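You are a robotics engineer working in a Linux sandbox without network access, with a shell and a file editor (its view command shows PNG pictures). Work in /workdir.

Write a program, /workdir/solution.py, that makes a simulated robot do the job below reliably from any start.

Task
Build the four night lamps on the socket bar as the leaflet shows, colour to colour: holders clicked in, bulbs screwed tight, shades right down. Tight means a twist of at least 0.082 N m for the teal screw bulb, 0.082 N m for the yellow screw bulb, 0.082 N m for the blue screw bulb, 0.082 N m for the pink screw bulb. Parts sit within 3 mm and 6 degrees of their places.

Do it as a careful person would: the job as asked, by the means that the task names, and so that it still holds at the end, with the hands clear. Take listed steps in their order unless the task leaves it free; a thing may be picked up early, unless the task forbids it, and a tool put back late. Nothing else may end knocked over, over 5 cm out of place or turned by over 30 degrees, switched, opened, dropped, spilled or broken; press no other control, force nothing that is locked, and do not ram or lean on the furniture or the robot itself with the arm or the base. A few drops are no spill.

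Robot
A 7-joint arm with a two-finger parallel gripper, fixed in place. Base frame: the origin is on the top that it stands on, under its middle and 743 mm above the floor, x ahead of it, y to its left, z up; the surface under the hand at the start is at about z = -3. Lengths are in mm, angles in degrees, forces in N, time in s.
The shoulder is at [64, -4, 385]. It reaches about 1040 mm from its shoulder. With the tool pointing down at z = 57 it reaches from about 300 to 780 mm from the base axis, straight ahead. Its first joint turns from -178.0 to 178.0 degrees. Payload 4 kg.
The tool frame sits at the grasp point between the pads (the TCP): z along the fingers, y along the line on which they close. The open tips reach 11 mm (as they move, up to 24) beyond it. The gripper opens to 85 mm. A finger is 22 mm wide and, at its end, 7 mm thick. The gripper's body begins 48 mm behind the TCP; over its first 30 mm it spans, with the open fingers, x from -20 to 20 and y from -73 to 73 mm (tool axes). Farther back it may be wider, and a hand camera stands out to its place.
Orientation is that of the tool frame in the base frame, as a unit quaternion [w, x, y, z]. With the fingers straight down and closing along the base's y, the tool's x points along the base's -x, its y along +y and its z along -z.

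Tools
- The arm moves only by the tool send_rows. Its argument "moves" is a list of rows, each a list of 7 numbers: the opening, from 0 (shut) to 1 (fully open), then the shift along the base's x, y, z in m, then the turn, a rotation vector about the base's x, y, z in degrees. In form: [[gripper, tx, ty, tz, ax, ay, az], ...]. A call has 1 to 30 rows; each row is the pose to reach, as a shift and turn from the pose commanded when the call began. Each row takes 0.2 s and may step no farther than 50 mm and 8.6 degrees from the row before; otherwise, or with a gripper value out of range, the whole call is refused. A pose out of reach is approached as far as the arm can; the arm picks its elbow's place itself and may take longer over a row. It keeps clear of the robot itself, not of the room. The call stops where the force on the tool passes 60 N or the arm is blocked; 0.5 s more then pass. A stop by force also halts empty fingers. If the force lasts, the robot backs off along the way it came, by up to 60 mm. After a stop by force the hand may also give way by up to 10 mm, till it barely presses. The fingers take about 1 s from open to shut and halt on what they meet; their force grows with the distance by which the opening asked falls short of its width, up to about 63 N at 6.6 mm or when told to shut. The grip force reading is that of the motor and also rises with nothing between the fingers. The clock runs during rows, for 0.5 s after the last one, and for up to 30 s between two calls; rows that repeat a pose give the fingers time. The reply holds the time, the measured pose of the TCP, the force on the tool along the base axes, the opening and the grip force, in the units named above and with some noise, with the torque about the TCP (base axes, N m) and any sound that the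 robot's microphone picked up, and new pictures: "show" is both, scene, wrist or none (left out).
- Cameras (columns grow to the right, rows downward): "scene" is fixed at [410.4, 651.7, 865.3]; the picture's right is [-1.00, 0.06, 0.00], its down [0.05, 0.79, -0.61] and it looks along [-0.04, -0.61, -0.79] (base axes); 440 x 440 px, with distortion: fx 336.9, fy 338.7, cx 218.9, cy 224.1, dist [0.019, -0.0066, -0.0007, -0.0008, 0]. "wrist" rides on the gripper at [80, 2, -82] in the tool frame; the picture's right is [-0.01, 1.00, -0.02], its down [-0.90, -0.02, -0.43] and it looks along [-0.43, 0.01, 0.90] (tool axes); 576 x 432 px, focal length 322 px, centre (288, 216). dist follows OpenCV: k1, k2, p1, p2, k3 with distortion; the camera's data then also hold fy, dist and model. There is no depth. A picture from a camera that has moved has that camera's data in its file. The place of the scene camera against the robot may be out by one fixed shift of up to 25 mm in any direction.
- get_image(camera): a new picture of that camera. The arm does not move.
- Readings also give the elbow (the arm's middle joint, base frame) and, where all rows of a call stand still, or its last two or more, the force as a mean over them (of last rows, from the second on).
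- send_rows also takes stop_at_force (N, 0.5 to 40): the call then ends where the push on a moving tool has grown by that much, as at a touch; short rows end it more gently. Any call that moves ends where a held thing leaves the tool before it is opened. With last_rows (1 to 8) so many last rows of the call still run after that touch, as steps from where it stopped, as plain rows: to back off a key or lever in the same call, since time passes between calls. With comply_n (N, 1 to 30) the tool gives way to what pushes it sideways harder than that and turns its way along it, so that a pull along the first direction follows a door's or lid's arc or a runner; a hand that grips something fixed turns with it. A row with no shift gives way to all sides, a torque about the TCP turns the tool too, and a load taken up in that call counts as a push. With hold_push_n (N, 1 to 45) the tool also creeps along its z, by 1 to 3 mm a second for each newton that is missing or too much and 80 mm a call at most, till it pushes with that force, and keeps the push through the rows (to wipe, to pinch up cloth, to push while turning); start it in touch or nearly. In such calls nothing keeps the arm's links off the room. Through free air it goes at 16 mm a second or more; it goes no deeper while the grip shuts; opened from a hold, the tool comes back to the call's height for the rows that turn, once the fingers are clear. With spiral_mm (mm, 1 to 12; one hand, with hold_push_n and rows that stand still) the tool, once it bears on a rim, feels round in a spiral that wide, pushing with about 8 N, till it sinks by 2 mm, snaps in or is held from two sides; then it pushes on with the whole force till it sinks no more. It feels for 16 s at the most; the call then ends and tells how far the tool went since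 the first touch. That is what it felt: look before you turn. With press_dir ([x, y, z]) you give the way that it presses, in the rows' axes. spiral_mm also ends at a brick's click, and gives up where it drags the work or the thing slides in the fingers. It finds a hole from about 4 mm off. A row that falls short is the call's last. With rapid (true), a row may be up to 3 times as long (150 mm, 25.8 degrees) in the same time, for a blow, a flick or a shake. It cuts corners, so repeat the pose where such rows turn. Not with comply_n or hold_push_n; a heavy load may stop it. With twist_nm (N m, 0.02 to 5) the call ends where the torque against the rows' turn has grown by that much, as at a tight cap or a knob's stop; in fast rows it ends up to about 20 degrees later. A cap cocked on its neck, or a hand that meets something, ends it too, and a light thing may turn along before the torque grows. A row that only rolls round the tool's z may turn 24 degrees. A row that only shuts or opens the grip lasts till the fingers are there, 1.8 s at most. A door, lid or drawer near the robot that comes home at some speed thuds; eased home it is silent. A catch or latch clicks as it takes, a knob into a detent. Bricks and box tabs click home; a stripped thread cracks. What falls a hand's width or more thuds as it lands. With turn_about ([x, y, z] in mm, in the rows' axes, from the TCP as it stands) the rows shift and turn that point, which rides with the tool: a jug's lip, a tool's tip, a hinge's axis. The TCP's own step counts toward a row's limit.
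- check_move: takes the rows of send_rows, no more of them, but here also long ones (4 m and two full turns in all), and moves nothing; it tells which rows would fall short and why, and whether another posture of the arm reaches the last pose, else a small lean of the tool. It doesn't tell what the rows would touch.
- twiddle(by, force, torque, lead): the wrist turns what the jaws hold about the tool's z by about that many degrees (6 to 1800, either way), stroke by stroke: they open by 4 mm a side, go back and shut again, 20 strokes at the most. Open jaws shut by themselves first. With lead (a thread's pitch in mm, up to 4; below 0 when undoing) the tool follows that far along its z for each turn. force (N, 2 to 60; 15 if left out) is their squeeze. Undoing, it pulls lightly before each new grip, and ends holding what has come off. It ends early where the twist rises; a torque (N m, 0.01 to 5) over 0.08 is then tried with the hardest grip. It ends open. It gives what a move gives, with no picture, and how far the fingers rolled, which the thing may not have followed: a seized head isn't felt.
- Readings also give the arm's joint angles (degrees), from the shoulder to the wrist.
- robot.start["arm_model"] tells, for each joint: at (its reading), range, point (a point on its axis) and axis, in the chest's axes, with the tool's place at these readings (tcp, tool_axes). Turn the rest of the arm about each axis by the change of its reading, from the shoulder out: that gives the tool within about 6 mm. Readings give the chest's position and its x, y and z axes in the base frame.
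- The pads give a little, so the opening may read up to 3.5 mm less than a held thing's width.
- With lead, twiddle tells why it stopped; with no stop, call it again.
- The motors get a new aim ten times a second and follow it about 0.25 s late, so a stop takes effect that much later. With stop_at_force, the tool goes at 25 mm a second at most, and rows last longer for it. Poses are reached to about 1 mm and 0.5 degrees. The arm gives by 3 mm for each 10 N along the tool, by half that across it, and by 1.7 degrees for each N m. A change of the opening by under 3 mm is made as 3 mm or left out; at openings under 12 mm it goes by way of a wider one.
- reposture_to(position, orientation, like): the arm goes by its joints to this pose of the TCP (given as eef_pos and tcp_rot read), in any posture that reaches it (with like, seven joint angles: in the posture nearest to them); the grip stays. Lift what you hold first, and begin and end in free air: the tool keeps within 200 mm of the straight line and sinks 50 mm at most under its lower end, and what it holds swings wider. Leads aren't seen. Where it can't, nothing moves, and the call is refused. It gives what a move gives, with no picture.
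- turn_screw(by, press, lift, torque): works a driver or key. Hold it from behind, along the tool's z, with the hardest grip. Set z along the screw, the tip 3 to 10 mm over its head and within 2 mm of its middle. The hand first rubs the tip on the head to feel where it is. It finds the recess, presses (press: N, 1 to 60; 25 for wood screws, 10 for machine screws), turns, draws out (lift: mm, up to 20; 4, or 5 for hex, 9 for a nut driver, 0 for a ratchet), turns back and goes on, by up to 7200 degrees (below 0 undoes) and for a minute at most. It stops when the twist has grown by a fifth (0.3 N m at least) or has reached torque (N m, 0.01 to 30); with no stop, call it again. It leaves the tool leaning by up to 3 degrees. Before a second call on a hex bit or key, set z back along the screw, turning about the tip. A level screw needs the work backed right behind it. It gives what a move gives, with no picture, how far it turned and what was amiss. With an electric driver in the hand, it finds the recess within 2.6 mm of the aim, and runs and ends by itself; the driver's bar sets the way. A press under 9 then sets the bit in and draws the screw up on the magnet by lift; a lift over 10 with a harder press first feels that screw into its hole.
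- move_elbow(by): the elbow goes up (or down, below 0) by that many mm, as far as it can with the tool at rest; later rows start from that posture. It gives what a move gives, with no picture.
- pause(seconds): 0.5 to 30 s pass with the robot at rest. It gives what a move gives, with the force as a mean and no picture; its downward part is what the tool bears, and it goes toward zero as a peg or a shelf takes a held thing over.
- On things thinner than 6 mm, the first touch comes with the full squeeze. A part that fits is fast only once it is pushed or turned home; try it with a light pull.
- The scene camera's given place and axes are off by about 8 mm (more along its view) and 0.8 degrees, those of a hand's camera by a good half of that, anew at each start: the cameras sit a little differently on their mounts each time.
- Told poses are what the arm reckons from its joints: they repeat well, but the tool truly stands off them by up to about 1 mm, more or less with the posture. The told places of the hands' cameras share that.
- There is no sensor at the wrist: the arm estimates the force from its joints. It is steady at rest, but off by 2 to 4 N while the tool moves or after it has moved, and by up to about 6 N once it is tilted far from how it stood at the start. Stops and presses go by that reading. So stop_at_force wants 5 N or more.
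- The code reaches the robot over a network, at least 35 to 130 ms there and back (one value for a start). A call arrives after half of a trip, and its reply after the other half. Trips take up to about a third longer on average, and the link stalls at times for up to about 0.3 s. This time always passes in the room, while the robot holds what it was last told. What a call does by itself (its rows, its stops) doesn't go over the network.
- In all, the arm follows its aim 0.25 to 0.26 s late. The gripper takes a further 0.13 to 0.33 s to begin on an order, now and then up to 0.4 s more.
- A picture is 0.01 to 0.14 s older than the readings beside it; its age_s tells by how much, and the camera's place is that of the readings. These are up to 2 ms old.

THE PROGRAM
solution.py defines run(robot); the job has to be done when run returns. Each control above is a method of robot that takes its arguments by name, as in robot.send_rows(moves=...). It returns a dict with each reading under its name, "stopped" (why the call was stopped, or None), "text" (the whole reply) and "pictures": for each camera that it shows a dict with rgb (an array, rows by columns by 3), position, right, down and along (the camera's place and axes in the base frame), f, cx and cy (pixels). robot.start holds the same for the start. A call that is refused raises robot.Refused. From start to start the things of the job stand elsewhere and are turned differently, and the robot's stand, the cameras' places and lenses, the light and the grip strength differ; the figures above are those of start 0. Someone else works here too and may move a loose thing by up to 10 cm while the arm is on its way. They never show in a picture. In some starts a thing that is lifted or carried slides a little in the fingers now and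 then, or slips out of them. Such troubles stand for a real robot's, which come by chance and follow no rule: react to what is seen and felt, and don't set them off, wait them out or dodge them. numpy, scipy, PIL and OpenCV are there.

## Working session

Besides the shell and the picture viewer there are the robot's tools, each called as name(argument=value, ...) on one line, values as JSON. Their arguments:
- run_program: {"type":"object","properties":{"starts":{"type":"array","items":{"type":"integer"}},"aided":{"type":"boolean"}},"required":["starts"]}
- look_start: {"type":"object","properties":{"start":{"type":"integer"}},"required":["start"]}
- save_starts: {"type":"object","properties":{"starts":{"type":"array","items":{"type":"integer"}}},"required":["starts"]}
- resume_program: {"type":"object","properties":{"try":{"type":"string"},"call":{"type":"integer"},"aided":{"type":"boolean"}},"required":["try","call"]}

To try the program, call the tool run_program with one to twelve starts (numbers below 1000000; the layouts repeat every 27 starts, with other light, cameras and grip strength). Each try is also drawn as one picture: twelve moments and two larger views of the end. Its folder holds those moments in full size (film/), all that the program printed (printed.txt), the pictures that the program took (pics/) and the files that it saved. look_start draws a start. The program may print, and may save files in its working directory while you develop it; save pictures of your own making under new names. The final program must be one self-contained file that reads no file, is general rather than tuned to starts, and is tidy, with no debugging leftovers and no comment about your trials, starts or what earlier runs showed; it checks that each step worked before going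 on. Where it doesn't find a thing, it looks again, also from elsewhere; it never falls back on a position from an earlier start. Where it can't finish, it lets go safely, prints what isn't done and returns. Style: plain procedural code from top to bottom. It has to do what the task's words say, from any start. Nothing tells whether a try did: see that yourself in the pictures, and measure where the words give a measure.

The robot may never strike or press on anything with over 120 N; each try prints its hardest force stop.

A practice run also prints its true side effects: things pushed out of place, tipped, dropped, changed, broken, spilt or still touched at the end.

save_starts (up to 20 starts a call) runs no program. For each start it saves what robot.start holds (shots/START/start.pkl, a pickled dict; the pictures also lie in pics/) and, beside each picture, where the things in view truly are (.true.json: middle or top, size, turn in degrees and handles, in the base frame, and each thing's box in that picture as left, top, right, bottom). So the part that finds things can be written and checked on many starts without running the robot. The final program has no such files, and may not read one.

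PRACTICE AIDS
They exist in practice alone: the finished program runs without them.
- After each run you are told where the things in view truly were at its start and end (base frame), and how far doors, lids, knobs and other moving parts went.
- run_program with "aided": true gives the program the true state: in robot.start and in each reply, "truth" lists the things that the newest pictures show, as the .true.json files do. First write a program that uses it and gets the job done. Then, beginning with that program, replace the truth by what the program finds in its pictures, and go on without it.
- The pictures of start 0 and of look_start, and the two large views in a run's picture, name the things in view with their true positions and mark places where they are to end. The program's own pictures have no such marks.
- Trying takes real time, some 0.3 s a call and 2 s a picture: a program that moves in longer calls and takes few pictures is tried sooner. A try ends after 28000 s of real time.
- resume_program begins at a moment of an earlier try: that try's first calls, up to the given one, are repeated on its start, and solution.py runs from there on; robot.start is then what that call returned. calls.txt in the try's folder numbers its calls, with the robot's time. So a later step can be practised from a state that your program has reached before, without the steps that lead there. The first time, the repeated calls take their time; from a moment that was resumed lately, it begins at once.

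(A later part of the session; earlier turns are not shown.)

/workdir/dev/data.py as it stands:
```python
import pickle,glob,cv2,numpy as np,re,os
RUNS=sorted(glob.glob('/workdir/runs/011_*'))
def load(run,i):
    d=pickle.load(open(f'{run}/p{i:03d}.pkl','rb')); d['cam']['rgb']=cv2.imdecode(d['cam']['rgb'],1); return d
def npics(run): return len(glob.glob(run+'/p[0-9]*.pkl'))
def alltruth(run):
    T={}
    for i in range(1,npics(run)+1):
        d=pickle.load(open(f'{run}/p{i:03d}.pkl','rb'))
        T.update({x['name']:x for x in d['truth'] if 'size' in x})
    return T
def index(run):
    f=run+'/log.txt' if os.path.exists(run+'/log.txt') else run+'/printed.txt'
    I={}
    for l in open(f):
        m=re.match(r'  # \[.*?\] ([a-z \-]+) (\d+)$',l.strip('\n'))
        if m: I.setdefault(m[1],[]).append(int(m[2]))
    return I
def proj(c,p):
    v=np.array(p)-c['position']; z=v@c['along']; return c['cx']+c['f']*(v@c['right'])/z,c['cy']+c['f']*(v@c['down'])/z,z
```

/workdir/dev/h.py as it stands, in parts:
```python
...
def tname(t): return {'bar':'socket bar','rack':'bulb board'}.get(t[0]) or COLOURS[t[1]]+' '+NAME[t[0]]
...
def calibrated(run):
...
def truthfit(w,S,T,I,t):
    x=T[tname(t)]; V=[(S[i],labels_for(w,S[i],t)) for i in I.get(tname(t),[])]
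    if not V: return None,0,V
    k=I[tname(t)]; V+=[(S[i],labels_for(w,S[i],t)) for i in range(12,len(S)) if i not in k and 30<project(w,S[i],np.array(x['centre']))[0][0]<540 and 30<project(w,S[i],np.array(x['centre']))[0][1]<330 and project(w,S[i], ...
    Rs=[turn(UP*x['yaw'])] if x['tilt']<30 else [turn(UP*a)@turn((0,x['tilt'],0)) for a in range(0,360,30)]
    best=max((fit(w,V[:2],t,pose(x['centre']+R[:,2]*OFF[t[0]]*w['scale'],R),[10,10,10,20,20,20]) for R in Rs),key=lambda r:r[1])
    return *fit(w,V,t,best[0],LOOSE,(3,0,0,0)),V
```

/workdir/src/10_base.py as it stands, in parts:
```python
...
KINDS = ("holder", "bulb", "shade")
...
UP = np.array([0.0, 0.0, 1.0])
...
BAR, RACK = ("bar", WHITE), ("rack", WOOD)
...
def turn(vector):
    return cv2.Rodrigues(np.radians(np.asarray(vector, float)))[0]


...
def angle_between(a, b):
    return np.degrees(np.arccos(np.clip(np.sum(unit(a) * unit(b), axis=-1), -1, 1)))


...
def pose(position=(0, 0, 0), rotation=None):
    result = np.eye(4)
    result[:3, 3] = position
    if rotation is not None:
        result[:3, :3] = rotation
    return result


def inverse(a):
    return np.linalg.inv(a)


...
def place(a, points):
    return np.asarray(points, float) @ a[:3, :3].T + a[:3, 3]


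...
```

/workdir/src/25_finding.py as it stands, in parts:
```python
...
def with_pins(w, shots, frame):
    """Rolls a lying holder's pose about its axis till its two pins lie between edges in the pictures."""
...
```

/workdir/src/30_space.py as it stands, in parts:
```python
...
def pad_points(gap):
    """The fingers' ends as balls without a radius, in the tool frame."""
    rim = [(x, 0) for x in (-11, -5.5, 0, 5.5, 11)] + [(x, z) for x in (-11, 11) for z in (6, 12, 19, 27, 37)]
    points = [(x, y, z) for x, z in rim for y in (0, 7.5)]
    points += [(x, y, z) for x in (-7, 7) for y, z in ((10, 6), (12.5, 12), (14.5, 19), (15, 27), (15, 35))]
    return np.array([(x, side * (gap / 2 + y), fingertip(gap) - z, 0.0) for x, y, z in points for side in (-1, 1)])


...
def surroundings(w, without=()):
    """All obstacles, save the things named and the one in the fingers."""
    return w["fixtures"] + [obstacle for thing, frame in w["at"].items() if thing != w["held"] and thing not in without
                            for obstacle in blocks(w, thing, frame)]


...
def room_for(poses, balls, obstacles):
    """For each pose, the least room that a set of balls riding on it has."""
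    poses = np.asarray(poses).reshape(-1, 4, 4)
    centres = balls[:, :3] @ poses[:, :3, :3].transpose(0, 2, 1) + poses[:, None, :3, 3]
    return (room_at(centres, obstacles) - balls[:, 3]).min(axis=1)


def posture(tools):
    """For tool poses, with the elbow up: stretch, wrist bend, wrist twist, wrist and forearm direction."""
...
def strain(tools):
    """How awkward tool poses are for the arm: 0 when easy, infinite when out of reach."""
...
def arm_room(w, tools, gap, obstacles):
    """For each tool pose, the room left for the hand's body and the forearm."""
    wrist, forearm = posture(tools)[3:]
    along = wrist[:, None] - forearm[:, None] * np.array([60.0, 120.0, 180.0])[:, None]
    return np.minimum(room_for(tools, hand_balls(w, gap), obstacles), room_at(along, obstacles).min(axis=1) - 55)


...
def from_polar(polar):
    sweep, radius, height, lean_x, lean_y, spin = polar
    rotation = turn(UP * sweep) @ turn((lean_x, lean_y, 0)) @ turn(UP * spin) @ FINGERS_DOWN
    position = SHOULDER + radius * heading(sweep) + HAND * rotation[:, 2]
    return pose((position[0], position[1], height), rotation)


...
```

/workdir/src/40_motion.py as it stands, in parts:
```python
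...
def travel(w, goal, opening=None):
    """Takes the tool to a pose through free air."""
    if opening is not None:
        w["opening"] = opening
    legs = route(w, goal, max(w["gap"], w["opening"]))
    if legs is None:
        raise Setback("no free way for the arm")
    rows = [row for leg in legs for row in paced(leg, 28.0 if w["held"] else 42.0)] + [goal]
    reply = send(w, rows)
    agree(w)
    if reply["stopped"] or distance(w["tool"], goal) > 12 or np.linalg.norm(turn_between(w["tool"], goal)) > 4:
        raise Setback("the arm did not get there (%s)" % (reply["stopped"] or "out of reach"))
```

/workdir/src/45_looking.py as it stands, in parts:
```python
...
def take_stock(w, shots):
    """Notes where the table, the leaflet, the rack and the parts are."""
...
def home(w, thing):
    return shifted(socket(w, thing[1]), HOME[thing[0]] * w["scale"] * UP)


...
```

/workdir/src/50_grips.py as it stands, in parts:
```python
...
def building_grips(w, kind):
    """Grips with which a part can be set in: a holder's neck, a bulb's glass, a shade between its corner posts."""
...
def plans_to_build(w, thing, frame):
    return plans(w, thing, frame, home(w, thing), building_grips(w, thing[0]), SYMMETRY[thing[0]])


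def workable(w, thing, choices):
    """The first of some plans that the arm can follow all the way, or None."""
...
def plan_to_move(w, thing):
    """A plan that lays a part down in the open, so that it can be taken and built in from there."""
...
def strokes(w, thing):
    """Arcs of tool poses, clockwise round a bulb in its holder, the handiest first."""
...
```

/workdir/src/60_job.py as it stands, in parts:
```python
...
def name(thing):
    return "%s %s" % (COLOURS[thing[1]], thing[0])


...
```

```bash
cd /workdir; cat src/50_grips.py src/60_job.py; cat dev/devlog.py dev/build.py
```

```text
# ---------------------------------------------------------------- choosing a grip
# A grip is (tool pose in the part's frame, width, cost); it may be turned about the part's axis.

def grip_at(lean, point, beyond, width, roll=0):
    """The tool pose, leaning from a part's axis, whose fingertips reach so far beyond a point."""
    rotation = turn((0, lean, 0)) @ FINGERS_DOWN @ turn(UP * roll)
    return pose(point + (beyond - fingertip(width)) * rotation[:, 2], rotation)


def building_grips(w, kind):
    """Grips with which a part can be set in: a holder's neck, a bulb's glass, a shade between its corner posts."""
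    scale, width, grips = w["scale"], WIDTH[kind] * w["scale"], []
    for lean in (0, 11, -11, 18, -18, 24, -24, 30, -30, 38, -38, 46, -46, 54, -54, 64, -64):
        sine, cosine = np.sin(np.radians(abs(lean))), np.cos(np.radians(lean))
        if kind == "shade" and abs(lean) <= 30:
            depth = (26 - 0.3 * abs(lean)) * scale
            tip = np.array([-np.sign(lean) * depth * sine / cosine / 2, 0, 32 * scale - depth + 11 * sine])
            grips.append((grip_at(lean, tip, 0, width), width, (lean / 25) ** 2))
        elif kind != "shade":
            lowest = 0 if kind == "holder" else -10 - 5 * sine
            for beyond in (9, 6, 3) if abs(lean) > 20 else (9,):
                point = (lowest * scale + beyond * cosine + 11 * sine) * UP
                grips.append((grip_at(lean, point, beyond, width), width, (lean / 42) ** 2 + (9 - beyond) / 6 * sine))
    return grips


def moving_grips(w, kind):
    """Grips that only have to carry a part to a better place: across its middle, or from end to end."""
    low, high = np.array(ENDS[kind]) * w["scale"]
    height, width = np.array((-4.5, 38.8) if kind == "holder" else (-1, WIDTH[kind])) * w["scale"]
    grips = []
    for beyond in (10, 7, 4):
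        shallow = (10 - beyond) / 5
        for lean in (45, 60, 75, 90, 105, 120, 135):
            grips += [(grip_at(side * lean, height * UP, beyond, width), width, shallow) for side in (-1, 1)]
        for lean, roll, aside in itertools.product((78, 90, 102), (90, -90), (-4, 0, 4)):
            grips.append((grip_at(lean, np.array([0, aside, (low + high) / 2]), beyond, high - low, roll), high - low,
                          1 + shallow + abs(lean - 90) / 10 + abs(aside) / 8))
    return grips


def hardship(w, tools, lifts, width, opening, obstacles):
    """The cost of gripping or letting go at tool poses that are come to from a lift away; infinite where it can't be."""
    costs = (strain(tools) + strain(shifted(tools, lifts))) / 2 + (angle_between(tools[:, :3, 2], -UP) / 65) ** 4
    for share, gap in ((0, width), (0, opening), (0.4, opening), (1, opening)):
        some = np.flatnonzero(costs < 12)
        moved = shifted(tools, share * lifts)[some]
        pads, arm = room_for(moved, pad_points(gap), obstacles), arm_room(w, moved, gap, obstacles)
        costs[some] += np.where((pads < 1.2) | (arm < 4), np.inf, np.maximum(0, 4 - pads) / 4 + np.maximum(0, 18 - arm) / 20)
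    return np.where(costs < 12, costs, np.inf)


def way_in(frame, tools):
    """From where the open fingers come down on a part without brushing it."""
    if angle_between(frame[:3, 2], UP) < 30:
        return np.broadcast_to(APPROACH * frame[:3, 2], tools[..., :3, 1].shape)
    return APPROACH * unit(UP - tools[..., 2:3, 1] * tools[..., :3, 1])


def plans(w, thing, frame, target, grips, symmetry):
    """Ways to take a part from a pose to a target, as (cost, pick, put, width, opening), the best first."""
    count = 4 if thing[0] == "shade" else 36
    turns = np.array([pose(rotation=turn(UP * a)) for a in np.arange(count) * 360 / count])
    obstacles, result = surroundings(w, [thing]), []
    for width in {width for _, width, _ in grips}:
        holds = (turns @ np.array([grip for grip, wide, _ in grips if wide == width])[:, None]).reshape(-1, 4, 4)
        picks, puts = frame @ holds, target @ holds
        taking = np.array([hardship(w, picks, way_in(frame, picks), width, width + play, obstacles) + (18 - play) / 12
                           for play in (18, 9)])
        costs = taking.min(axis=0).reshape(-1, count) + [[cost] for _, wide, cost in grips if wide == width]
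        putting, needed = np.full(len(puts), np.inf), np.repeat(np.isfinite(costs).any(axis=1), count)
        putting[needed] = hardship(w, puts[needed], 70 * UP, width, width + RELEASE[thing[0]], obstacles)
        for steps in range(0, count, count // symmetry):
            partners = np.roll(np.arange(len(puts)).reshape(-1, count), steps, axis=1).ravel()
            totals = costs.ravel() + putting[partners] + np.linalg.norm((picks - puts[partners])[:, :3, :3], axis=(1, 2)) / 6
            result += [(totals[i], picks[i], puts[partners[i]], width, width + (18, 9)[taking[:, i].argmin()])
                       for i in np.flatnonzero(np.isfinite(totals))]
    return sorted(result, key=lambda plan: plan[0])


def plans_to_build(w, thing, frame):
    return plans(w, thing, frame, home(w, thing), building_grips(w, thing[0]), SYMMETRY[thing[0]])


def workable(w, thing, choices):
    """The first of some plans that the arm can follow all the way, or None."""
    bad_picks, bad_puts = [], []
    for cost, pick, put, width, opening in choices:
        if len(bad_picks) + len(bad_puts) > 14:
            break
        if any(np.linalg.norm((tool - bad)[:3, :3]) < 0.35 for tool, bads in ((pick, bad_picks), (put, bad_puts)) for bad in bads):
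            continue
        there = route(w, w["aim"], shifted(pick, way_in(w["at"][thing], pick)), opening)
        back = route(w, shifted(pick, APPROACH * UP), shifted(put, 70 * UP), width)
        if not there or not within_reach(w, sum(there, []), [pick]):
            bad_picks.append(pick)
        elif not back or not within_reach(w, sum(there, []), [pick], sum(back, []), [put]):
            bad_puts.append(put)
        else:
            LOG(w, "plan", cost, "of", len(choices), "pick", to_polar(pick).round(), "put", to_polar(put).round(), width, opening)  #DEV
            return pick, put, width, opening
    return None


def free_spot(w, thing):
    """A point on bare table, well away from all things and handy for the arm."""
    points = np.dstack([MAP_CELLS, np.full(MAP_CELLS.shape[:2], w["table"])])
    room = np.minimum(w["bare"], 130)
    for other, frame in w["at"].items():
        if other != thing:
            room = np.minimum(room, np.linalg.norm(MAP_CELLS - frame[:2, 3], axis=2) - 35)
    outward = (points - SHOULDER).transpose(2, 0, 1)
    worth = room - 0.5 * np.abs(np.hypot(outward[0], outward[1]) - 450) - 3 * np.maximum(0, np.abs(bearing(outward)) - 70)
    return points[np.unravel_index(np.argmax(worth - 500 * (room < 45)), worth.shape)]


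def resting(w, kind, rotation, spot):
    """The pose of a part, turned so, that just clears the table at a spot."""
    points = np.vstack(SHAPES[kind] + [lathe((5, ENDS[kind][0]))]) * w["scale"]
    return pose(spot + (1 - (points @ rotation[2]).min()) * UP, rotation)


def plan_to_move(w, thing):
    """A plan that lays a part down in the open, so that it can be taken and built in from there."""
    kind, frame, spot, layings = thing[0], w["at"][thing], free_spot(w, thing), []
    for azimuth, roll in itertools.product(range(0, 360, 45), (0, 45, 90, 135) if kind == "holder" else (0,)):
        rotation = turn(UP * azimuth) @ turn((0, 105 if kind == "holder" else 90, 0)) @ turn(UP * roll)
        laid = resting(w, kind, rotation, spot)
        layings += [(plan[0], laid) for plan in plans_to_build(w, thing, laid)[:1]]
    choices = []
    for cost, laid in sorted(layings, key=lambda laying: laying[0])[:10]:
        choices += [(cost + plan[0], *plan[1:]) for plan in plans(w, thing, frame, laid, moving_grips(w, kind), SYMMETRY[kind])]
    return workable(w, thing, sorted(choices, key=lambda plan: plan[0]))


def strokes(w, thing):
    """Arcs of tool poses, clockwise round a bulb in its holder, the handiest first."""
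    width, obstacles, result = WIDTH["bulb"] * w["scale"], surroundings(w, [thing]), []
    for lean in (0, 14, -14, 22, -22, 30, -30, 38, -38):
        grip = grip_at(lean, (2 + 0.04 * abs(lean)) * UP, 11, width)
        tools = np.array([home(w, thing) @ pose(rotation=turn(-UP * a)) @ grip for a in range(0, 720, 5)])
        costs = hardship(w, tools, APPROACH * UP, width, width + 16, obstacles)
        for sweep in (180, 140, 110, 85, 60, 40):
            worst = sliding_window_view(costs, sweep // 5 + 1).max(axis=1)
            first = np.argmin(worst)
            if np.isfinite(worst[first]):
                result.append((worst[first] + (lean / 30) ** 2 + 150 / sweep, list(tools[first:first + sweep // 5 + 1])))
    return [tools for _, tools in sorted(result, key=lambda entry: entry[0])]


# ---------------------------------------------------------------- handling the parts

def take(w, thing, pick, width, opening):
    """Grips a part, after a last look that it is still there, and lifts it."""
    frame = w["at"][thing]
    travel(w, shifted(pick, way_in(frame, pick)), opening)
    shot = picture(w)
    seen, agreement = fit(w, [(shot, labels_for(w, shot, thing))], thing, frame, (1, 1, 0.2, 0, 0, 0), (4, 0, 0))
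    LOG(w, "last look", agreement, (seen - frame)[:3, 3]); ERR(w, thing)  #DEV
    if agreement < 0.3 or distance(seen, frame) > 3:
        raise Setback("it has moved")
    reply = slide(w, pick, 5, stop_at_force=12)
    if reply["stopped"] and distance(w["tool"], pick) > 2:
        raise Setback("the fingers met something")
    set_opening(w, width - SQUEEZE[thing[0]])
    send(w, [w["aim"]])
    if not width - 4 < w["gap"] < width + 3.5:
        raise Setback("the fingers did not close on it squarely")
    w["held"], w["in_hand"] = thing, inverse(pick) @ frame
    w["in_hand"][:3, 3] += (inverse(w["tool"]) @ pick)[:3, 3] * (1, 0, 1)
    if slide(w, shifted(w["aim"], APPROACH * UP), 8)["stopped"]:
        raise Setback("it did not come up")
    agree(w)


def let_go(w, opening, rise=APPROACH):
    """Opens the fingers where they are and draws them up."""
    if w["held"]:
        w["at"][w["held"]], w["held"] = w["tool"] @ w["in_hand"], None
    set_opening(w, min(opening, WIDE))
    agree(w)
    slide(w, shifted(w["aim"], rise * UP))
    agree(w)


def lay_down(w, put):
    """Sets the held part down on the table, by touch."""
    travel(w, shifted(put, 25 * UP))
    unloaded = w["force"]
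    if slide(w, put, 3, stop_at_force=9)["stopped"]:
        ease_off(w, unloaded)
    let_go(w, w["gap"] + 10)


def height_left(w):
    """How far the held part still is above its home."""
    return (w["tool"] @ w["in_hand"] - home(w, w["held"]))[2, 3]


def over_home(w, yaw, height):
    """The tool pose that has the held part so far above its home."""
    return home(w, w["held"]) @ pose(height * UP, turn(UP * yaw)) @ inverse(w["in_hand"])


def line_up(w, yaw):
    """Looks at the socket and at how the part sits in the fingers, then holds it just over the socket."""
    thing, clear = w["held"], CLEAR[w["held"][0]] * w["scale"]
    asides = np.array([far * heading(a) for far in (1, 30, 60) for a in range(0, 360, 45)])
    tools = shifted(np.tile(over_home(w, yaw, clear + 25), (len(asides), 1, 1)), asides)
    parts = (tools @ w["in_hand"])[:, :3, 3]
    sight = unit(parts[0] - (tools[0] @ w["mount"])[:3, 3])
    backdrop = np.linalg.norm(np.cross(socket(w, thing[1])[:3, 3] + 10 * UP - parts, sight), axis=1)
    costs = strain(tools) + np.linalg.norm(asides, axis=1) / 40 + np.maximum(0, 55 - backdrop) / 10
    travel(w, tools[np.argmin(costs + 20 * (total_room(w, tools, w["gap"], surroundings(w)) < 8))])
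    shot = picture(w)
    sit_in_hand(w, shot)
    follow_bar(w, [shot])
    goal, lamp = over_home(w, yaw, 0), [(kind, thing[1]) for kind in KINDS]
    if arm_room(w, [goal], w["gap"], surroundings(w, lamp)) < 1 or not within_reach(w, [goal]):
        raise Setback("it has slid too far in the fingers")
    if send(w, paced([w["aim"], shifted(goal, (clear + 20) * UP), shifted(goal, (clear + 4) * UP)], 10))["stopped"]:
        raise Setback("it did not get over the socket")
    agree(w)


def sit_in_hand(w, shot):
    """Checks by a picture whether the held part has slid, and notes where to."""
    thing, tool = w["held"], shot["tool"]
    views = [(shot, labels_for(w, shot, thing))]
    _, as_it_was = fit(w, views, thing, tool @ w["in_hand"], (0.05, 0.2, 0.05, 0, 0, 0), (0, 0), tool[:3, :3])
    frame, agreement = fit(w, views, thing, tool @ w["in_hand"], (3, 0.3, 3, 0, 1, 0), axes=tool[:3, :3])
    LOG(w, "in hand", as_it_was, agreement, (inverse(tool) @ frame - w["in_hand"])[:3, 3], turn_between(w["in_hand"], inverse(tool) @ frame)); ERR(w, thing, tool @ w["in_hand"]); ERR(w, thing, frame)  #DEV
    if agreement > max(0.35, as_it_was + 0.1):
        w["in_hand"] = inverse(tool) @ frame


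def set_in(w, yaw):
    """Lowers the held part into its place, feeling for the way in, and lets go; a holder is pressed home first."""
    kind = w["held"][0]
    for twist in (0, 6, -6, 12, -12) if kind == "holder" else (0, 0, 0):
        line_up(w, yaw + twist)
        unloaded, w["heard"] = w["force"], ""
        slide(w, over_home(w, yaw + twist, SET_DOWN[kind]), 4 if kind == "shade" else 2.5, stop_at_force=10)
        LOG(w, "lowered", height_left(w), w["force"] - unloaded)  #DEV
        if is_holding(w) and height_left(w) > SET_DOWN[kind] + 6:
            send(w, [w["aim"]] * 5, hold_push_n=10, spiral_mm=5, press_dir=[0, 0, -1])
            LOG(w, "spiralled", height_left(w), w["force"] - unloaded)  #DEV
        if not is_holding(w):
            raise Setback("it slipped out of the fingers")
        if height_left(w) < SET_DOWN[kind] + 9:
            if kind == "holder":
                press(w, unloaded)
            ease_off(w, unloaded)
            let_go(w, w["gap"] + RELEASE[kind])
            return
        slide(w, shifted(w["aim"], (CLEAR[kind] * w["scale"] + 20 - height_left(w)) * UP))
        agree(w)
    raise Setback("it does not go in")


def press(w, unloaded):
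    """Pushes the held holder down till it clicks."""
    for push in (25, 45):
        if "snap" not in w["heard"]:
            send(w, [w["aim"]] * 8, hold_push_n=push, press_dir=[0, 0, -1])
    LOG(w, "pressed", height_left(w), w["force"] - unloaded, w["heard"])  #DEV
    if "snap" in w["heard"] or (w["force"] - unloaded)[2] > 38:
        w["fast"].add(w["held"])


def press_again(w, thing):
    """Takes a holder that stands in its socket by the neck and presses it home."""
    frame = w["at"][thing]
    plan = workable(w, thing, plans(w, thing, frame, frame, building_grips(w, "holder"), 1))
    if not plan:
        raise Setback("no room for the fingers")
    pick, _, width, opening = plan
    travel(w, shifted(pick, APPROACH * UP), opening)
    if slide(w, pick, 5, stop_at_force=12)["stopped"]:
        raise Setback("the fingers met something")
    unloaded = w["force"]
    set_opening(w, width - SQUEEZE["holder"])
    w["held"], w["in_hand"], w["heard"] = thing, inverse(w["tool"]) @ frame, ""
    press(w, unloaded)
    ease_off(w, unloaded)
    let_go(w, opening)


def twist_on(w, point):
    """The torque that the tool bears about the upright through a point."""
    return w["reply"]["wrist_torque"][2] + np.cross(w["tool"][:3, 3] - point, w["force"])[2] / 1000


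def screw_in(w, thing):
    """Turns a bulb stroke by stroke with a light grip, till it twice holds against more than the twist asked for."""
    width, axis = WIDTH["bulb"] * w["scale"], home(w, thing)[:3, 3]
    for stroke in strokes(w, thing)[:20]:
        legs = route(w, w["aim"], shifted(stroke[0], APPROACH * UP), width + 16)
        if legs and within_reach(w, sum(legs, []), stroke, stroke[::-1]):
            break
    else:
        raise Setback("no room to turn it")
    travel(w, shifted(stroke[0], APPROACH * UP), width + 16)
    if slide(w, stroke[0], 5, stop_at_force=12)["stopped"]:
        raise Setback("the fingers met something")
    sweep, held_against = 5 * (len(stroke) - 1), 0
    sinking = list(shifted(np.array(stroke), np.outer(np.linspace(0.5, 0.5 + PITCH * sweep / 360, len(stroke)), -UP)))
    for turned in range(0, 1500, sweep):
        set_opening(w, width - 3.2 - max(0, turned - 800) / 250)
        if send(w, [w["aim"]] + paced(sinking, 10) + sinking[-1:] * 2)["stopped"]:
            raise Setback("the stroke was stopped")
        twist = twist_on(w, axis)
        set_opening(w, width + 9)
        send(w, [w["aim"]])
        twist -= twist_on(w, axis)
        LOG(w, "stroke", turned + sweep, "twist %.3f" % twist)  #DEV
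        held_against = held_against + 1 if twist > 1.4 * TIGHT else 0
        if held_against == 2:
            w["fast"].add(thing)
            break
        send(w, paced(stroke[::-1], 10))
    let_go(w, width + 12)
    w["at"][thing] = home(w, thing)


def bring(w, thing):
    """Sets a loose part in its place; if it lies too awkwardly for that, lays it down handier."""
    frame = w["at"][thing]
    plan = workable(w, thing, plans_to_build(w, thing, frame))
    direct = plan is not None
    plan = plan or plan_to_move(w, thing)
    if not plan:
        raise Setback("there is no way to grip it")
    pick, put, width, opening = plan
    take(w, thing, pick, width, opening)
    if direct:
        set_in(w, bearing((inverse(home(w, thing)) @ put @ w["in_hand"])[:3, 0]))
    else:
        lay_down(w, put)


def is_holding(w):
    return w["gap"] > w["opening"] + 1.5


def recover(w):
    """After a setback: puts down what the fingers still hold, and gets them clear."""
    if w["held"] and is_holding(w):
        slide(w, raised(w["aim"], w["aim"][2, 3] + 30))
        agree(w)
        spot, part = free_spot(w, w["held"]), w["aim"] @ w["in_hand"]
        rotation = turn(UP * (bearing(spot - SHOULDER) - bearing(part[:3, 3] - SHOULDER))) @ part[:3, :3]
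        lay_down(w, resting(w, w["held"][0], rotation, spot) @ inverse(w["in_hand"]))
    elif w["held"]:
        fallen, w["held"] = w["held"], None
        w["at"][fallen] = pose((*w["tool"][:2, 3], w["table"] + 20), LYING[0])
    if w["gap"] < WIDE - 5:
        let_go(w, w["gap"] + 10 * is_holding(w))
    if w["bar lost"]:
        shots = survey(w)
        follow_bar(w, shots, find_bar(w, shots)[0])


# ---------------------------------------------------------------- the job

def is_built(w, thing):
    """Whether a part was last seen in its place and, unless it is a shade, was felt to be fast."""
    if thing not in w["at"]:
        return False
    offset = inverse(home(w, thing)) @ w["at"][thing]
    if thing[0] == "shade":
        sits = abs(wrap(bearing(offset[:3, 0]), 90)) < 4 and angle_between(offset[:3, 2], UP) < 4
    else:
        sits = thing in w["fast"]
    return sits and np.linalg.norm(offset[:3, 3]) < 2.6


def name(thing):
    return "%s %s" % (COLOURS[thing[1]], thing[0])


def build(w, thing, rounds):
    """Looks at a part and does what it still needs, till it is seen to be built in."""
    for left in range(rounds, -1, -1):
        try:
            LOG(w, "=====", name(thing), left)  #DEV
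            if w["upset"]:
                recover(w)
                w["upset"] = False
            inspect(w, thing)
            if is_built(w, thing) or not left:
                return
            w["fast"].discard(thing)
            if thing[0] == "shade" or not at_socket(w, thing):
                bring(w, thing)
            elif thing[0] == "holder":
                press_again(w, thing)
            else:
                screw_in(w, thing)
        except (Setback, w["robot"].Refused) as setback:
            print("%s: %s" % (name(thing), setback))
            LOG(w, "SETBACK", setback)  #DEV
            w["upset"] = True


def new_world(robot):
    w = {"robot": robot, "heard": "", "held": None, "opening": WIDE, "at": {}, "fast": set(), "scale": 1.0,
         "table": 0.0, "white": np.full(3, 200.0), "fixtures": stand(), "bar lost": False, "upset": False}
    note(w, robot.start)
    w["aim"] = w["tool"]
    w["mount"] = w["told mount"] = inverse(w["tool"]) @ camera_pose(robot.start["pictures"]["wrist"])
    return w


def run(robot):
    w = new_world(robot)
    get_bearings(w)
    for step, kind in enumerate(KINDS):
        ready = [(kind, colour) for colour in w["order"] if step == 0 or is_built(w, (KINDS[step - 1], colour))]
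        ready.sort(key=lambda thing: w["at"].get(thing, pose())[2, 2] > 0.7)
        for thing in ready * 2:
            if not is_built(w, thing):
                build(w, thing, 5)
    undone = [name(thing) for thing in itertools.product(KINDS, w["order"]) if not is_built(w, thing)]
    view(w, w["at"][BAR][:3, 3], angle_between(SIGHTS, UP) / 20, 360)
    FINAL(w)  #DEV
    print("Not done: " + ", ".join(undone) if undone else "All four lamps are built.")


import pickle as _pk, time as _tm
_T0=_tm.time(); _N=[0]; _F=[None]
def _out(*a):
    if _F[0] is None: _F[0]=open('log.txt','w'); np.set_printoptions(suppress=True,linewidth=250)
    print(*a,file=_F[0],flush=True)
def LOG(w,*a):
    if a and isinstance(a[0],str) and a[0]=='send':
        r=w['reply']
        _out('    . t%.0f n%d'%(r['time_s'],a[1]),a[2] or '',r['eef_pos'],'e',np.round(w['tool'][:3,3]-w['aim'][:3,3],1),'J',[int(j) for j in w['joints']],'F',r['force'],'T',r['wrist_torque'][2],'g%.1f'%w['opening'],r['finger_gap'],r['gripper_force'],r.get('heard') or '',r['stopped'] or '')
    else:
        _out('  # [%.0f|%.0f|%.0f|p%d]'%(w['reply']['time_s'] if 'reply' in w else 0,_tm.time()-_T0,_tm.process_time(),_N[0]),*[np.round(x,2) if isinstance(x,(np.ndarray,float)) else x for x in a])
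def KEEP(w,reply):
    _N[0]+=1
    c={k:v for k,v in reply['pictures']['wrist'].items()}
    c['rgb']=cv2.imencode('.png',c['rgb'])[1]
    _pk.dump(dict(cam=c,truth=reply.get('truth'),tool=w['tool'],gap=w['gap'],time=w['reply']['time_s'],state={k:v for k,v in w.items() if k not in('robot','reply','truth','bare')}),open('p%03d.pkl'%_N[0],'wb'))
    w['truth']={**w.get('truth',{}),**{x['name']:x for x in reply.get('truth') or [] if 'size' in x}}
_NAME={'holder':'plug-in holder','bulb':'screw bulb','shade':'mini shade'}; _OFF={'holder':8.5,'bulb':9.7,'shade':0,'bar':16}
def _tn(t): return 'socket bar' if t[0]=='bar' else COLOURS[t[1]]+' '+_NAME[t[0]]
def ERR(w,t,f=None):
    x=w.get('truth',{}).get(_tn(t)); f=w['at'][t] if f is None else f
    if x: _out('      ERR',t,'at',f[:3,3].round(),'err',np.round(place(f,(0,0,-_OFF[t[0]]*w['scale']))-x['centre'],1),'tilt %.1f/%d'%(angle_between(f[:3,2],UP),x['tilt']),'yawerr %.1f'%wrap(bearing(f[:3,0])-x['yaw'],90 if t[0]=='shade' else 180) if t[0]!='bulb' else '')
    elif t!=BAR: _out('      AT',t,f[:3,3].round(),'tilt %.1f'%angle_between(f[:3,2],UP))
def FINAL(w):
    LOG(w,'FINAL')
import glob,sys,re
src=''.join(open(f).read() for f in sorted(glob.glob('/workdir/src/[0-9]*.py')))
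if 'final' in sys.argv: src=''.join(l for l in src.splitlines(True) if '#DEV' not in l)
else:
    src+=open('/workdir/dev/devlog.py').read()
    for f in sys.argv[1:]: src+='\n'+open(f).read()
open('/workdir/solution.py','w').write(src); compile(src,'solution.py','exec'); print(len(src.splitlines()),'lines')
```

```bash
cd /workdir; sed -i 's/legs = route(w, goal, max(w\["gap"\], w\["opening"\]))/legs = route(w, w["aim"], goal, max(w["gap"], w["opening"]))/' src/40_motion.py; grep -n "route(" src/*.py; python3 dev/build.py; cat dev/h.py; ls runs | tail -30; ls shots/0 shots/0/pics; cat shots/0/pics/*scene*.true.json | head -c 3000
```

```text
src/30_space.py:177:def route(w, start, goal, gap):
src/40_motion.py:86:    legs = route(w, w["aim"], goal, max(w["gap"], w["opening"]))
src/45_looking.py:30:        legs = route(w, w["aim"], tool, WIDE)
src/50_grips.py:93:        there = route(w, w["aim"], shifted(pick, way_in(w["at"][thing], pick)), opening)
src/50_grips.py:94:        back = route(w, shifted(pick, APPROACH * UP), shifted(put, 70 * UP), width)
src/60_job.py:148:        legs = route(w, w["aim"], shifted(stroke[0], APPROACH * UP), width + 16)
1519 lines
import sys,glob,time; sys.path.insert(0,'/workdir/dev')
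from data import *
np.set_printoptions(suppress=True,precision=2,linewidth=200)
def LOG(w,*a):
    if VERB: print('   #',*[np.round(x,2) if isinstance(x,(np.ndarray,float)) else x for x in a])
VERB=False
for _f in sorted(glob.glob('/workdir/src/[0-9]*.py')): exec(compile(open(_f).read(),_f,'exec'))
NAME={'holder':'plug-in holder','bulb':'screw bulb','shade':'mini shade'}
def tname(t): return {'bar':'socket bar','rack':'bulb board'}.get(t[0]) or COLOURS[t[1]]+' '+NAME[t[0]]
def world(run):
    D=[load(run,i) for i in range(1,npics(run)+1)]
    w=dict(gap=85.,held=None,at={},scale=1.0,order=[0,1,2,3])
    w['told mount']=inverse(D[0]['tool'])@camera_pose(D[0]['cam']); w['mount']=w['told mount']
    S=[as_shot(w,d['cam']) for d in D]
    px=np.concatenate([s['raw'][::3,::3].reshape(-1,3) for s in S[:11]]).astype(float); px=px[px.max(1)<250]; m=px.min(1); w['white']=np.median(px[m>np.percentile(m,92)],0)
    return w,[None]+[develop(w,s) for s in S],alltruth(run),index(run)
PAL=np.uint8([(0,200,200),(255,230,0),(0,0,255),(255,0,160),(140,80,30),(255,255,255),(60,130,80),(60,60,60),(0,0,0)])
def overlay(w,shot,thing,frame,size=None,z=3):
    pts,n,ins=contours(w,shot,thing,frame); px,d=project(w,shot,pts)
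    off,found,vis=seek_edges(shot,labels_for(w,shot,thing),px,n,ins,3)
    c=project(w,shot,frame[:3,3])[0] if size else shot['middle']
    W,H=(size,size) if size else (576,432)
    M=np.float32([[z,0,z*(W/2-c[0])],[0,z,z*(H/2-c[1])]])
    I=cv2.warpAffine(np.uint8(255*(shot['raw']/255.)**0.75),M,(int(W*z),int(H*z)),flags=cv2.INTER_CUBIC)
    for p,f,v in zip(px,found,vis):
        q=M@np.append(p,1); cv2.circle(I,(int(np.clip(q[0]+.5,-99,9999)),int(np.clip(q[1]+.5,-99,9999))),1,(0,255,0) if f else (255,0,0) if v else (255,255,255),-1)
    return I
def sheet(ims,cols,out='/workdir/view/m1.png'):
    h=max(i.shape[0] for i in ims); ww=max(i.shape[1] for i in ims)
    M=np.zeros((h*((len(ims)+cols-1)//cols),ww*cols,3),np.uint8)
    for k,i in enumerate(ims): M[h*(k//cols):h*(k//cols)+i.shape[0],ww*(k%cols):ww*(k%cols)+i.shape[1]]=i
    cv2.imwrite(out,M[...,::-1])
def calibrated(run):
    w,S,T,I=world(run); B=T['socket bar']
    f=pose((*B['centre'][:2],B['foot_top_z'][1]),turn(UP*B['yaw']))
    for V in (S[1:12],S[1:12]+[S[i] for i in I['bar']],S[1:12]+[S[i] for i in I['bar']]):
        f,a=fit(w,[(x,x["labels"]) for x in V],BAR,f,CALIBRATING,(14,8,4,0,0))
    w['at'][BAR]=f; w['table']=f[2,3]-32*w['scale']
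    for s in S[1:]: develop(w,s)
    map_table(w,S[1:12]); w['at'][RACK]=find_rack(w,S[1:12])
    return w,S,T,I
OFF={'holder':8.5,'bulb':9.7,'shade':0}
def truthfit(w,S,T,I,t):
    x=T[tname(t)]; V=[(S[i],labels_for(w,S[i],t)) for i in I.get(tname(t),[])]
    if not V: return None,0,V
    k=I[tname(t)]; V+=[(S[i],labels_for(w,S[i],t)) for i in range(12,len(S)) if i not in k and 30<project(w,S[i],np.array(x['centre']))[0][0]<540 and 30<project(w,S[i],np.array(x['centre']))[0][1]<330 and project(w,S[i],np.array(x['centre']))[1]<260]
    Rs=[turn(UP*x['yaw'])] if x['tilt']<30 else [turn(UP*a)@turn((0,x['tilt'],0)) for a in range(0,360,30)]
    best=max((fit(w,V[:2],t,pose(x['centre']+R[:,2]*OFF[t[0]]*w['scale'],R),[10,10,10,20,20,20]) for R in Rs),key=lambda r:r[1])
    return *fit(w,V,t,best[0],LOOSE,(3,0,0,0)),V
002_start1
004_start14
005_start3
006_start3
007_start3
008_start3
009_start3
010_start1
010_start14
010_start26
011_start31
011_start32
011_start36
011_start39
011_start42
011_start45
011_start46
011_start47
011_start48
011_start50
011_start51
011_start52
shots/0:
pics
start.pkl

shots/0/pics:
000_scene.json
000_scene.png
000_scene.true.json
000_wrist.json
000_wrist.png
000_wrist.true.json
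{"time_s": 0.0, "things": [{"name": "socket bar", "centre": [388.0, -26.0, 13.0], "size": [382.0, 78.0, 31.0], "yaw": -142.0, "tilt": 0, "foot_top_z": [-3.0, 28.0], "box": [166, 183, 263, 265]}, {"name": "blue mini shade", "centre": [-3.0, -365.0, 28.0], "size": [63.0, 63.0, 63.0], "yaw": 128.0, "tilt": 0, "foot_top_z": [-3.0, 60.0], "box": [326, 135, 333, 152]}, {"name": "pink mini shade", "centre": [242.0, -263.0, 37.0], "size": [63.0, 63.0, 63.0], "yaw": 138.0, "tilt": 0, "foot_top_z": [5.0, 68.0], "box": [247, 149, 269, 177]}, {"name": "teal plug-in holder", "centre": [586.0, 140.0, 33.0], "size": [38.0, 38.0, 52.0], "yaw": -142.0, "tilt": 0, "foot_top_z": [7.0, 59.0], "box": [148, 257, 162, 273]}, {"name": "teal screw bulb", "centre": [760.0, 136.0, 11.0], "size": [25.0, 25.0, 55.0], "yaw": 137.0, "tilt": 95, "foot_top_z": [-7.0, 29.0], "box": [87, 265, 102, 283]}, {"name": "yellow plug-in holder", "centre": [661.0, 45.0, 33.0], "size": [38.0, 38.0, 52.0], "yaw": 38.0, "tilt": 0, "foot_top_z": [7.0, 59.0], "box": [125, 231, 138, 246]}, {"name": "yellow screw bulb", "centre": [614.0, 239.0, 33.0], "size": [25.0, 25.0, 55.0], "yaw": -166.0, "tilt": 0, "foot_top_z": [6.0, 61.0], "box": [136, 291, 147, 305]}, {"name": "blue plug-in holder", "centre": [549.0, 188.0, 33.0], "size": [38.0, 38.0, 52.0], "yaw": -142.0, "tilt": 0, "foot_top_z": [7.0, 59.0], "box": [161, 272, 175, 287]}, {"name": "blue screw bulb", "centre": [793.0, 31.0, 10.0], "size": [25.0, 25.0, 55.0], "yaw": -163.0, "tilt": 90, "foot_top_z": [-3.0, 22.0], "box": [81, 240, 100, 249]}, {"name": "pink plug-in holder", "centre": [624.0, 92.0, 33.0], "size": [38.0, 38.0, 52.0], "yaw": -142.0, "tilt": 0, "foot_top_z": [7.0, 59.0], "box": [137, 244, 149, 259]}, {"name": "pink screw bulb", "centre": [711.0, 284.0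, 9.0], "size": [25.0, 25.0, 55.0], "yaw": -32.0, "tilt": 90, "foot_top_z": [-6.0, 25.0], "box": [97, 312, 115, 332]}]}
```

View /workdir/start0/pics/000_scene.png

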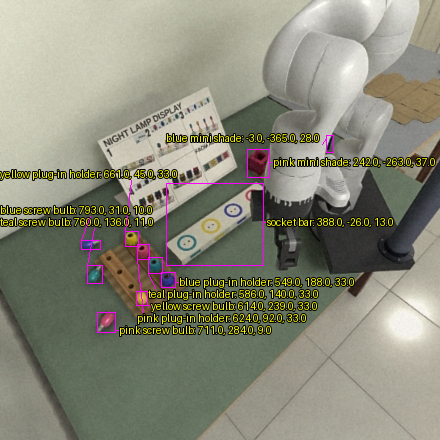

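```bash
cd /workdir; cat dev/data.py; cat dev/t7.py; cat > dev/fake.py <<'EOF'
class Fake:
    class Refused(Exception): pass
    def __init__(s,w): s.w=w; s.tool=w['tool'].copy(); s.t=0
    def check_move(s,moves):
        assert len(moves)<=30,len(moves)
        return {'text':'every row is in reach'}
    def send_rows(s,moves,**k):
        assert 1<=len(moves)<=30
        m=moves[-1]; s.tool=pose(s.tool[:3,3]+np.array(m[1:4])*1000,turn(m[4:])@s.tool[:3,:3]); s.t+=0.2*len(moves)+.5
        q=Rotation.from_matrix(s.tool[:3,:3]).as_quat()
        return {'stopped':None,'time_s':s.t,'eef_pos':s.tool[:3,3].tolist(),'tcp_rot':[q[3],*q[:3]],'force':[0,0,0],'wrist_torque':[0,0,0],'finger_gap':m[0]*85,'gripper_force':0,'joint angles':[0]*7}
def ERR(*a): pass
def stocked(run):
    import pickle,os
    fn='/tmp/w_%s.pkl'%run
    if os.path.exists(fn): w=pickle.load(open(fn,'rb'))
    else:
        w,S,T,I=calibrated(run); take_stock(w,S[1:12])
        for t in itertools.product(KINDS,range(4)):
            if tname(t) in T:
                f,a,V=truthfit(w,S,T,I,t)
                if f is not None:
                    if t[0]=='holder' and T[tname(t)]['tilt']>30: f=with_pins(w,[s for s,_ in V[:2]],f)
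                    w['at'][t]=f
        w['T']=T; pickle.dump(w,open(fn,'wb'))
    w['tool']=w['aim']=from_polar((20,400,300,0,0,0)); w.update(opening=85.,heard='',fast=set()); w['robot']=Fake(w)
    return w
EOF
cat > dev/t10.py <<'EOF'
exec(open('/workdir/dev/h.py').read()); exec(open('/workdir/dev/fake.py').read())
for run in sys.argv[1:]:
    w=stocked('011_start'+run); print('==',run)
    for kind in KINDS:
        for t in sorted([(kind,c) for c in range(4) if (kind,c) in w['at']],key=lambda t:w['at'][t][2,2]>0.7):
            f=w['at'][t]; t0=time.process_time(); P=plans_to_build(w,t,f); t1=time.process_time(); p=workable(w,t,P); t2=time.process_time()
            s='%-14s %s r%.0f tilt%3.0f rack%s'%(name(t),f[:3,3].round(),np.hypot(*f[:2,3]),angle_between(f[:3,2],UP),place(inverse(w['at'][RACK]),f[:3,3]).round())
            if p: print(s,'n%d c%.1f'%(len(P),P[0][0]),'lean pick %.0f put %.0f'%(angle_between(p[0][:3,2],-UP),angle_between(p[1][:3,2],-UP)),'cpu %.1f %.1f'%(t1-t0,t2-t1))
            else:
                p=plan_to_move(w,t); print(s,'n%d MOVE'%len(P),p and ('lean pick %.0f put %.0f w%.0f'%(angle_between(p[0][:3,2],-UP),angle_between(p[1][:3,2],-UP),p[2])),'cpu %.1f'%(time.process_time()-t2))
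            w['at'][t]=home(w,t)
            if kind=='bulb':
                t0=time.process_time(); s=strokes(w,t); print('     strokes',len(s),s and (5*len(s[0])-5,round(angle_between(s[0][0][:3,2],-UP))),'cpu %.1f'%(time.process_time()-t0))
EOF
time python3 dev/t10.py 31 32
```

```text
import pickle,glob,cv2,numpy as np,re,os
RUNS=sorted(glob.glob('/workdir/runs/011_*'))
def load(run,i):
    d=pickle.load(open(f'{run}/p{i:03d}.pkl','rb')); d['cam']['rgb']=cv2.imdecode(d['cam']['rgb'],1); return d
def npics(run): return len(glob.glob(run+'/p[0-9]*.pkl'))
def alltruth(run):
    T={}
    for i in range(1,npics(run)+1):
        d=pickle.load(open(f'{run}/p{i:03d}.pkl','rb'))
        T.update({x['name']:x for x in d['truth'] if 'size' in x})
    return T
def index(run):
    f=run+'/log.txt' if os.path.exists(run+'/log.txt') else run+'/printed.txt'
    I={}
    for l in open(f):
        m=re.match(r'  # \[.*?\] ([a-z \-]+) (\d+)$',l.strip('\n'))
        if m: I.setdefault(m[1],[]).append(int(m[2]))
    return I
def proj(c,p):
    v=np.array(p)-c['position']; z=v@c['along']; return c['cx']+c['f']*(v@c['right'])/z,c['cy']+c['f']*(v@c['down'])/z,z
exec(open('/workdir/dev/h.py').read())
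ims=[]
VERB=len(sys.argv)>1
for run in RUNS:
    if VERB and run[-2:] not in sys.argv: continue
    w,S,T,I=world(run); sh=S[1:12]; w['table']=0.
    t0=time.time()
    f,w['scale']=find_bar(w,sh)
    f,a=fit(w,[(x,x['labels']) for x in sh],BAR,f,CALIBRATING,(14,8,4,0,0))
    f,a=fit(w,[(x,x['labels']) for x in sh+[S[i] for i in I['bar']]],BAR,f,CALIBRATING,(10,8,6,4,0,0))
    w['at'][BAR]=f; w['table']=f[2,3]-32*w['scale']
    for s in S[1:]: develop(w,s)
    map_table(w,sh); t1=time.time()
    w['at'][RACK]=find_rack(w,sh); w['leaflet']=L=find_leaflet(w,sh); t2=time.time()
    x=T['night lamp leaflet']; tl=pose((*x['centre'][:2],w['table']),turn(UP*x['yaw']))@pose((0,-x['size'][1]/2,0))
    cs=[place(inverse(tl)@L[0],(sx*L[1][0],y,L[1][2]))-(sx*x['size'][0]/2,0,0) for sx,y in((-1,120-L[1][1]),(1,120-L[1][1]),(1,L[1][1]))]
    print(run[-2:],'bar%.2f'%a,f[:2,3]-T['socket bar']['centre'][:2],'rack',w['at'][RACK][:2,3]-T['bulb board']['centre'][:2],wrap(bearing(w['at'][RACK][:3,0])-T['bulb board']['yaw']).round(1),'leaf',*[c.round() for c in cs],x['size'])
    o=[]
    for k in ('shade','holder','bulb'):
        for c in range(4):
            t=(k,c); C=candidates(w,sh,t); x=T[tname(t)]
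            if not C: o.append(f'{t} MISSING'); continue
            w['at'][t]=g=C[0]; e=np.linalg.norm(place(g,(0,0,-OFF[k]*w['scale']))-x['centre']); da=angle_between(g[:3,2],UP)-x['tilt']
            if e>3 or abs(da)>10: o.append('%s e%.0f da%.0f (%d)'%(t,e,da,x['tilt']))
    print('    ',o,'t %.1f %.1f %.1f'%(t1-t0,t2-t1,time.time()-t2))
    im=np.dstack([np.uint8(np.clip(w['bare']*2+60*(w['bare']>0),0,255))]*3).copy()
    cv2.polylines(im,[np.int32((w['table edge']-(-600,-900))/5)],True,(255,0,0)); cv2.circle(im,(132,180),3,(0,255,0)); cv2.circle(im,(132,180),146,(0,255,0))
    ims.append(im[::-1])
sheet(ims,4)Traceback (most recent call last):
  File "/workdir/dev/t10.py", line 3, in <module>
    w=stocked('011_start'+run); print('==',run)
  File "<string>", line 18, in stocked
  File "<string>", line 34, in calibrated
  File "<string>", line 13, in world
IndexError: list index out of range

real	0m0.338s
user	0m0.523s
sys	0m0.020s
```

```bash
cd /workdir; sed -i "s/w,S,T,I=calibrated(run); take/w,S,T,I=calibrated('\/workdir\/runs\/'+run); take/" dev/fake.py; sed -i "s/g=C\[0\];/g=C[0][0];/" dev/t7.py; time python3 dev/t10.py 31 32
```

```text
== 31
blue holder    [372. 448.  18.] r582 tilt105 rack[  47. -169.   19.] n0 MOVE None cpu 0.6
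teal holder    [489. 379.  47.] r619 tilt  0 rack[ 46. -33.  48.] n0 MOVE None cpu 0.6
yellow holder  [603. 311.  47.] r678 tilt  1 rack[ 46. 100.  48.] n0 MOVE None cpu 0.6
pink holder    [546. 345.  47.] r646 tilt  0 rack[46. 33. 48.] n0 MOVE None cpu 0.6
teal bulb      [584. 471.  22.] r750 tilt 90 rack[-81.   1.  23.] n0 MOVE None cpu 0.2
     strokes 0 [] cpu 0.1
blue bulb      [647. 461.  13.] r794 tilt 96 rack[-106.   60.   14.] n0 MOVE None cpu 0.2
     strokes 0 [] cpu 0.1
yellow bulb    [479. 491.  49.] r686 tilt  1 rack[ -44. -100.   50.] n0 MOVE None cpu 0.2
     strokes 0 [] cpu 0.1
pink bulb      [535. 457.  49.] r704 tilt  1 rack[-44. -33.  50.] n0 MOVE None cpu 0.2
     strokes 0 [] cpu 0.0
teal shade     [ 270. -251.   42.] r369 tilt  0 rack[699. 104.  43.] n0 MOVE None cpu 0.1
yellow shade   [192. -91.  42.] r212 tilt  0 rack[602. -45.  43.] n0 MOVE None cpu 0.1
blue shade     [  82. -268.   35.] r280 tilt  4 rack[810. -48.  36.] n0 MOVE None cpu 0.1
pink shade     [ 297. -142.   42.] r329 tilt  0 rack[592.  71.  43.] n0 MOVE None cpu 0.1
== 32
yellow holder  [675. 202.  17.] r704 tilt105 rack[ 20. 192.  18.] n0 MOVE None cpu 0.6
teal holder    [472. 300.  45.] r559 tilt  0 rack[ 42. -32.  45.] n0 MOVE None cpu 0.6
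blue holder    [419. 332.  44.] r535 tilt  1 rack[ 42. -94.  45.] n0 MOVE None cpu 0.6
pink holder    [526. 267.  45.] r590 tilt  0 rack[42. 31. 45.] n0 MOVE None cpu 0.6
teal bulb      [610. 394.  13.] r726 tilt 89 rack[-110.   37.   13.] n0 MOVE None cpu 0.2
     strokes 0 [] cpu 0.1
blue bulb      [667. 272.  12.] r720 tilt 89 rack[-36. 149.  12.] n0 MOVE None cpu 0.2
     strokes 0 [] cpu 0.0
pink bulb      [552. 436.  13.] r703 tilt 91 rack[-116.  -35.   13.] n0 MOVE None cpu 0.3
     strokes 0 [] cpu 0.0
yellow bulb    [463. 405.  46.] r615 tilt  0 rack[-43. -94.  47.] n0 MOVE None cpu 0.2
     strokes 0 [] cpu 0.1
teal shade     [ 212. -398.   35.] r451 tilt 10 rack[773. 110.  36.] n0 MOVE None cpu 0.1
yellow shade   [ 161. -159.   40.] r226 tilt  0 rack[595. -58.  41.] n0 MOVE None cpu 0.1
blue shade     [  38. -362.   30.] r364 tilt  0 rack[833. -57.  31.] n0 MOVE None cpu 0.1
pink shade     [ 326. -184.   37.] r374 tilt 14 rack[530.  96.  37.] n0 MOVE None cpu 0.1
real	0m21.830s
user	0m22.231s
sys	0m0.431s
```

```bash
cd /workdir; cat > /tmp/a.py <<'EOF'
exec(open('/workdir/dev/h.py').read()); exec(open('/workdir/dev/fake.py').read())
w=stocked('011_start32'); t=('holder',0); f=w['at'][t]
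g=building_grips(w,'holder')[0][0]; print(g)
tools=np.array([f@pose(rotation=turn(UP*a))@g for a in range(0,360,30)])
print(strain(tools)); print(posture(tools)[:3])
ob=surroundings(w,[t])
print(room_for(tools,pad_points(29),ob),arm_room(w,tools,29,ob))
for o in ob: print(o[0][:3,3],o[1],room_for(tools,pad_points(29),[o]).min(),arm_room(w,tools,29,[o]).min())
EOF
python3 /tmp/a.py
```

```text
[[ 1.    0.    0.    0.  ]
 [ 0.   -1.    0.    0.  ]
 [ 0.    0.   -1.   23.88]
 [ 0.    0.    0.    1.  ]]
[ inf 2.46 0.82 0.18 0.02 0.   0.   0.09 0.52 1.74 4.4   inf]
(array([511.33, 511.33, 511.33, 511.33, 511.33, 511.33, 511.33, 511.33, 511.33, 511.33, 511.33, 511.33]), array([34.25, 34.25, 34.25, 34.25, 34.25, 34.25, 34.25, 34.25, 34.25, 34.25, 34.25, 34.25]), array([ 155.19,  125.19,   95.19,   65.19,   35.19,    5.19,  -24.81,  -54.81,  -84.81, -114.81, -144.81, -174.81]))
[17.86 17.85 17.81 17.81 17.81 17.82 17.86 17.85 17.81 17.81 17.81 17.82] [-25. -25. -25. -25. -25. -25. -25. -25. -25. -25. -25. -25.]
[   0.      0.   -250.69] [2000. 2000.  250.] 30.0 -25.0
[583.49 -79.91  42.6 ] [213.   218.08  84.2 ] 30.0 -25.0
[ 917.18 -286.39  950.  ] [ 247.5 2000.  1050. ] 30.0 -25.0
[809.   807.99 950.  ] [ 247.5 2000.  1050. ] 30.0 -25.0
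[17.5 42.5 47.5] [117.5 177.5  67.5] 30.0 -25.0
[-50. 185. 600.] [ 45.  45. 600.] 30.0 -25.0
[345.56  72.24  15.48] [197.    40.41  16.16] 30.0 -25.0
[521.05 318.95   3.86] [ 80.82 126.28   4.55] 30.0 -25.0
[498.92 282.74  17.5 ] [ 25.26 119.21   9.09] 17.806619483898 -25.0
[543.17 355.15  16.49] [ 20.21 119.21   8.08] 30.0 -25.0
[ 212.41 -397.94   34.83] [32.33 32.33 32.33] 30.0 -25.0
[ 160.77 -158.6    40.35] [32.33 32.33 32.33] 30.0 -25.0
[  38.14 -362.23   30.46] [32.33 32.33 32.33] 30.0 -25.0
[ 326.25 -183.53   36.59] [32.33 32.33 32.33] 30.0 -25.0
[674.71 201.92  17.16] [14.55 14.55 17.98] 30.0 -25.0
[670.96 204.46  18.42] [19.6  19.6   1.97] 30.0 -25.0
[653.36 216.4   24.31] [10.1  10.1   8.79] 30.0 -25.0
[418.83 332.15  44.6 ] [14.55 14.55 17.98] 19.195943601118923 -25.0
[418.79 332.11  39.9 ] [19.6  19.6   1.97] 18.599224542660515 -25.0
[418.59 331.92  17.83] [10.1  10.1   8.79] 30.0 -25.0
[525.74 267.    44.73] [14.55 14.55 17.98] 19.38364211614737 -25.0
[525.74 267.01  40.03] [19.6  19.6   1.97] 18.6086940580729 -25.0
[525.76 267.08  17.96] [10.1  10.1   8.79] 30.0 -25.0
[609.06 391.96  12.61] [13.13 13.13 16.87] 30.0 -25.0
[620.77 417.76  12.01] [ 7.07  7.07 11.47] 30.0 -25.0
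[462.92 404.58  48.05] [13.13 13.13 16.87] 30.0 -25.0
[462.98 404.72  19.71] [ 7.07  7.07 11.47] 30.0 -25.0
[665.36 271.76  11.68] [13.13 13.13 16.87] 30.0 -25.0
[693.59 274.28  11.37] [ 7.07  7.07 11.47] 30.0 -25.0
[551.9  437.72  12.68] [13.13 13.13 16.87] 30.0 -25.0
[549.91 409.46  12.98] [ 7.07  7.07 11.47] 30.0 -25.0
```

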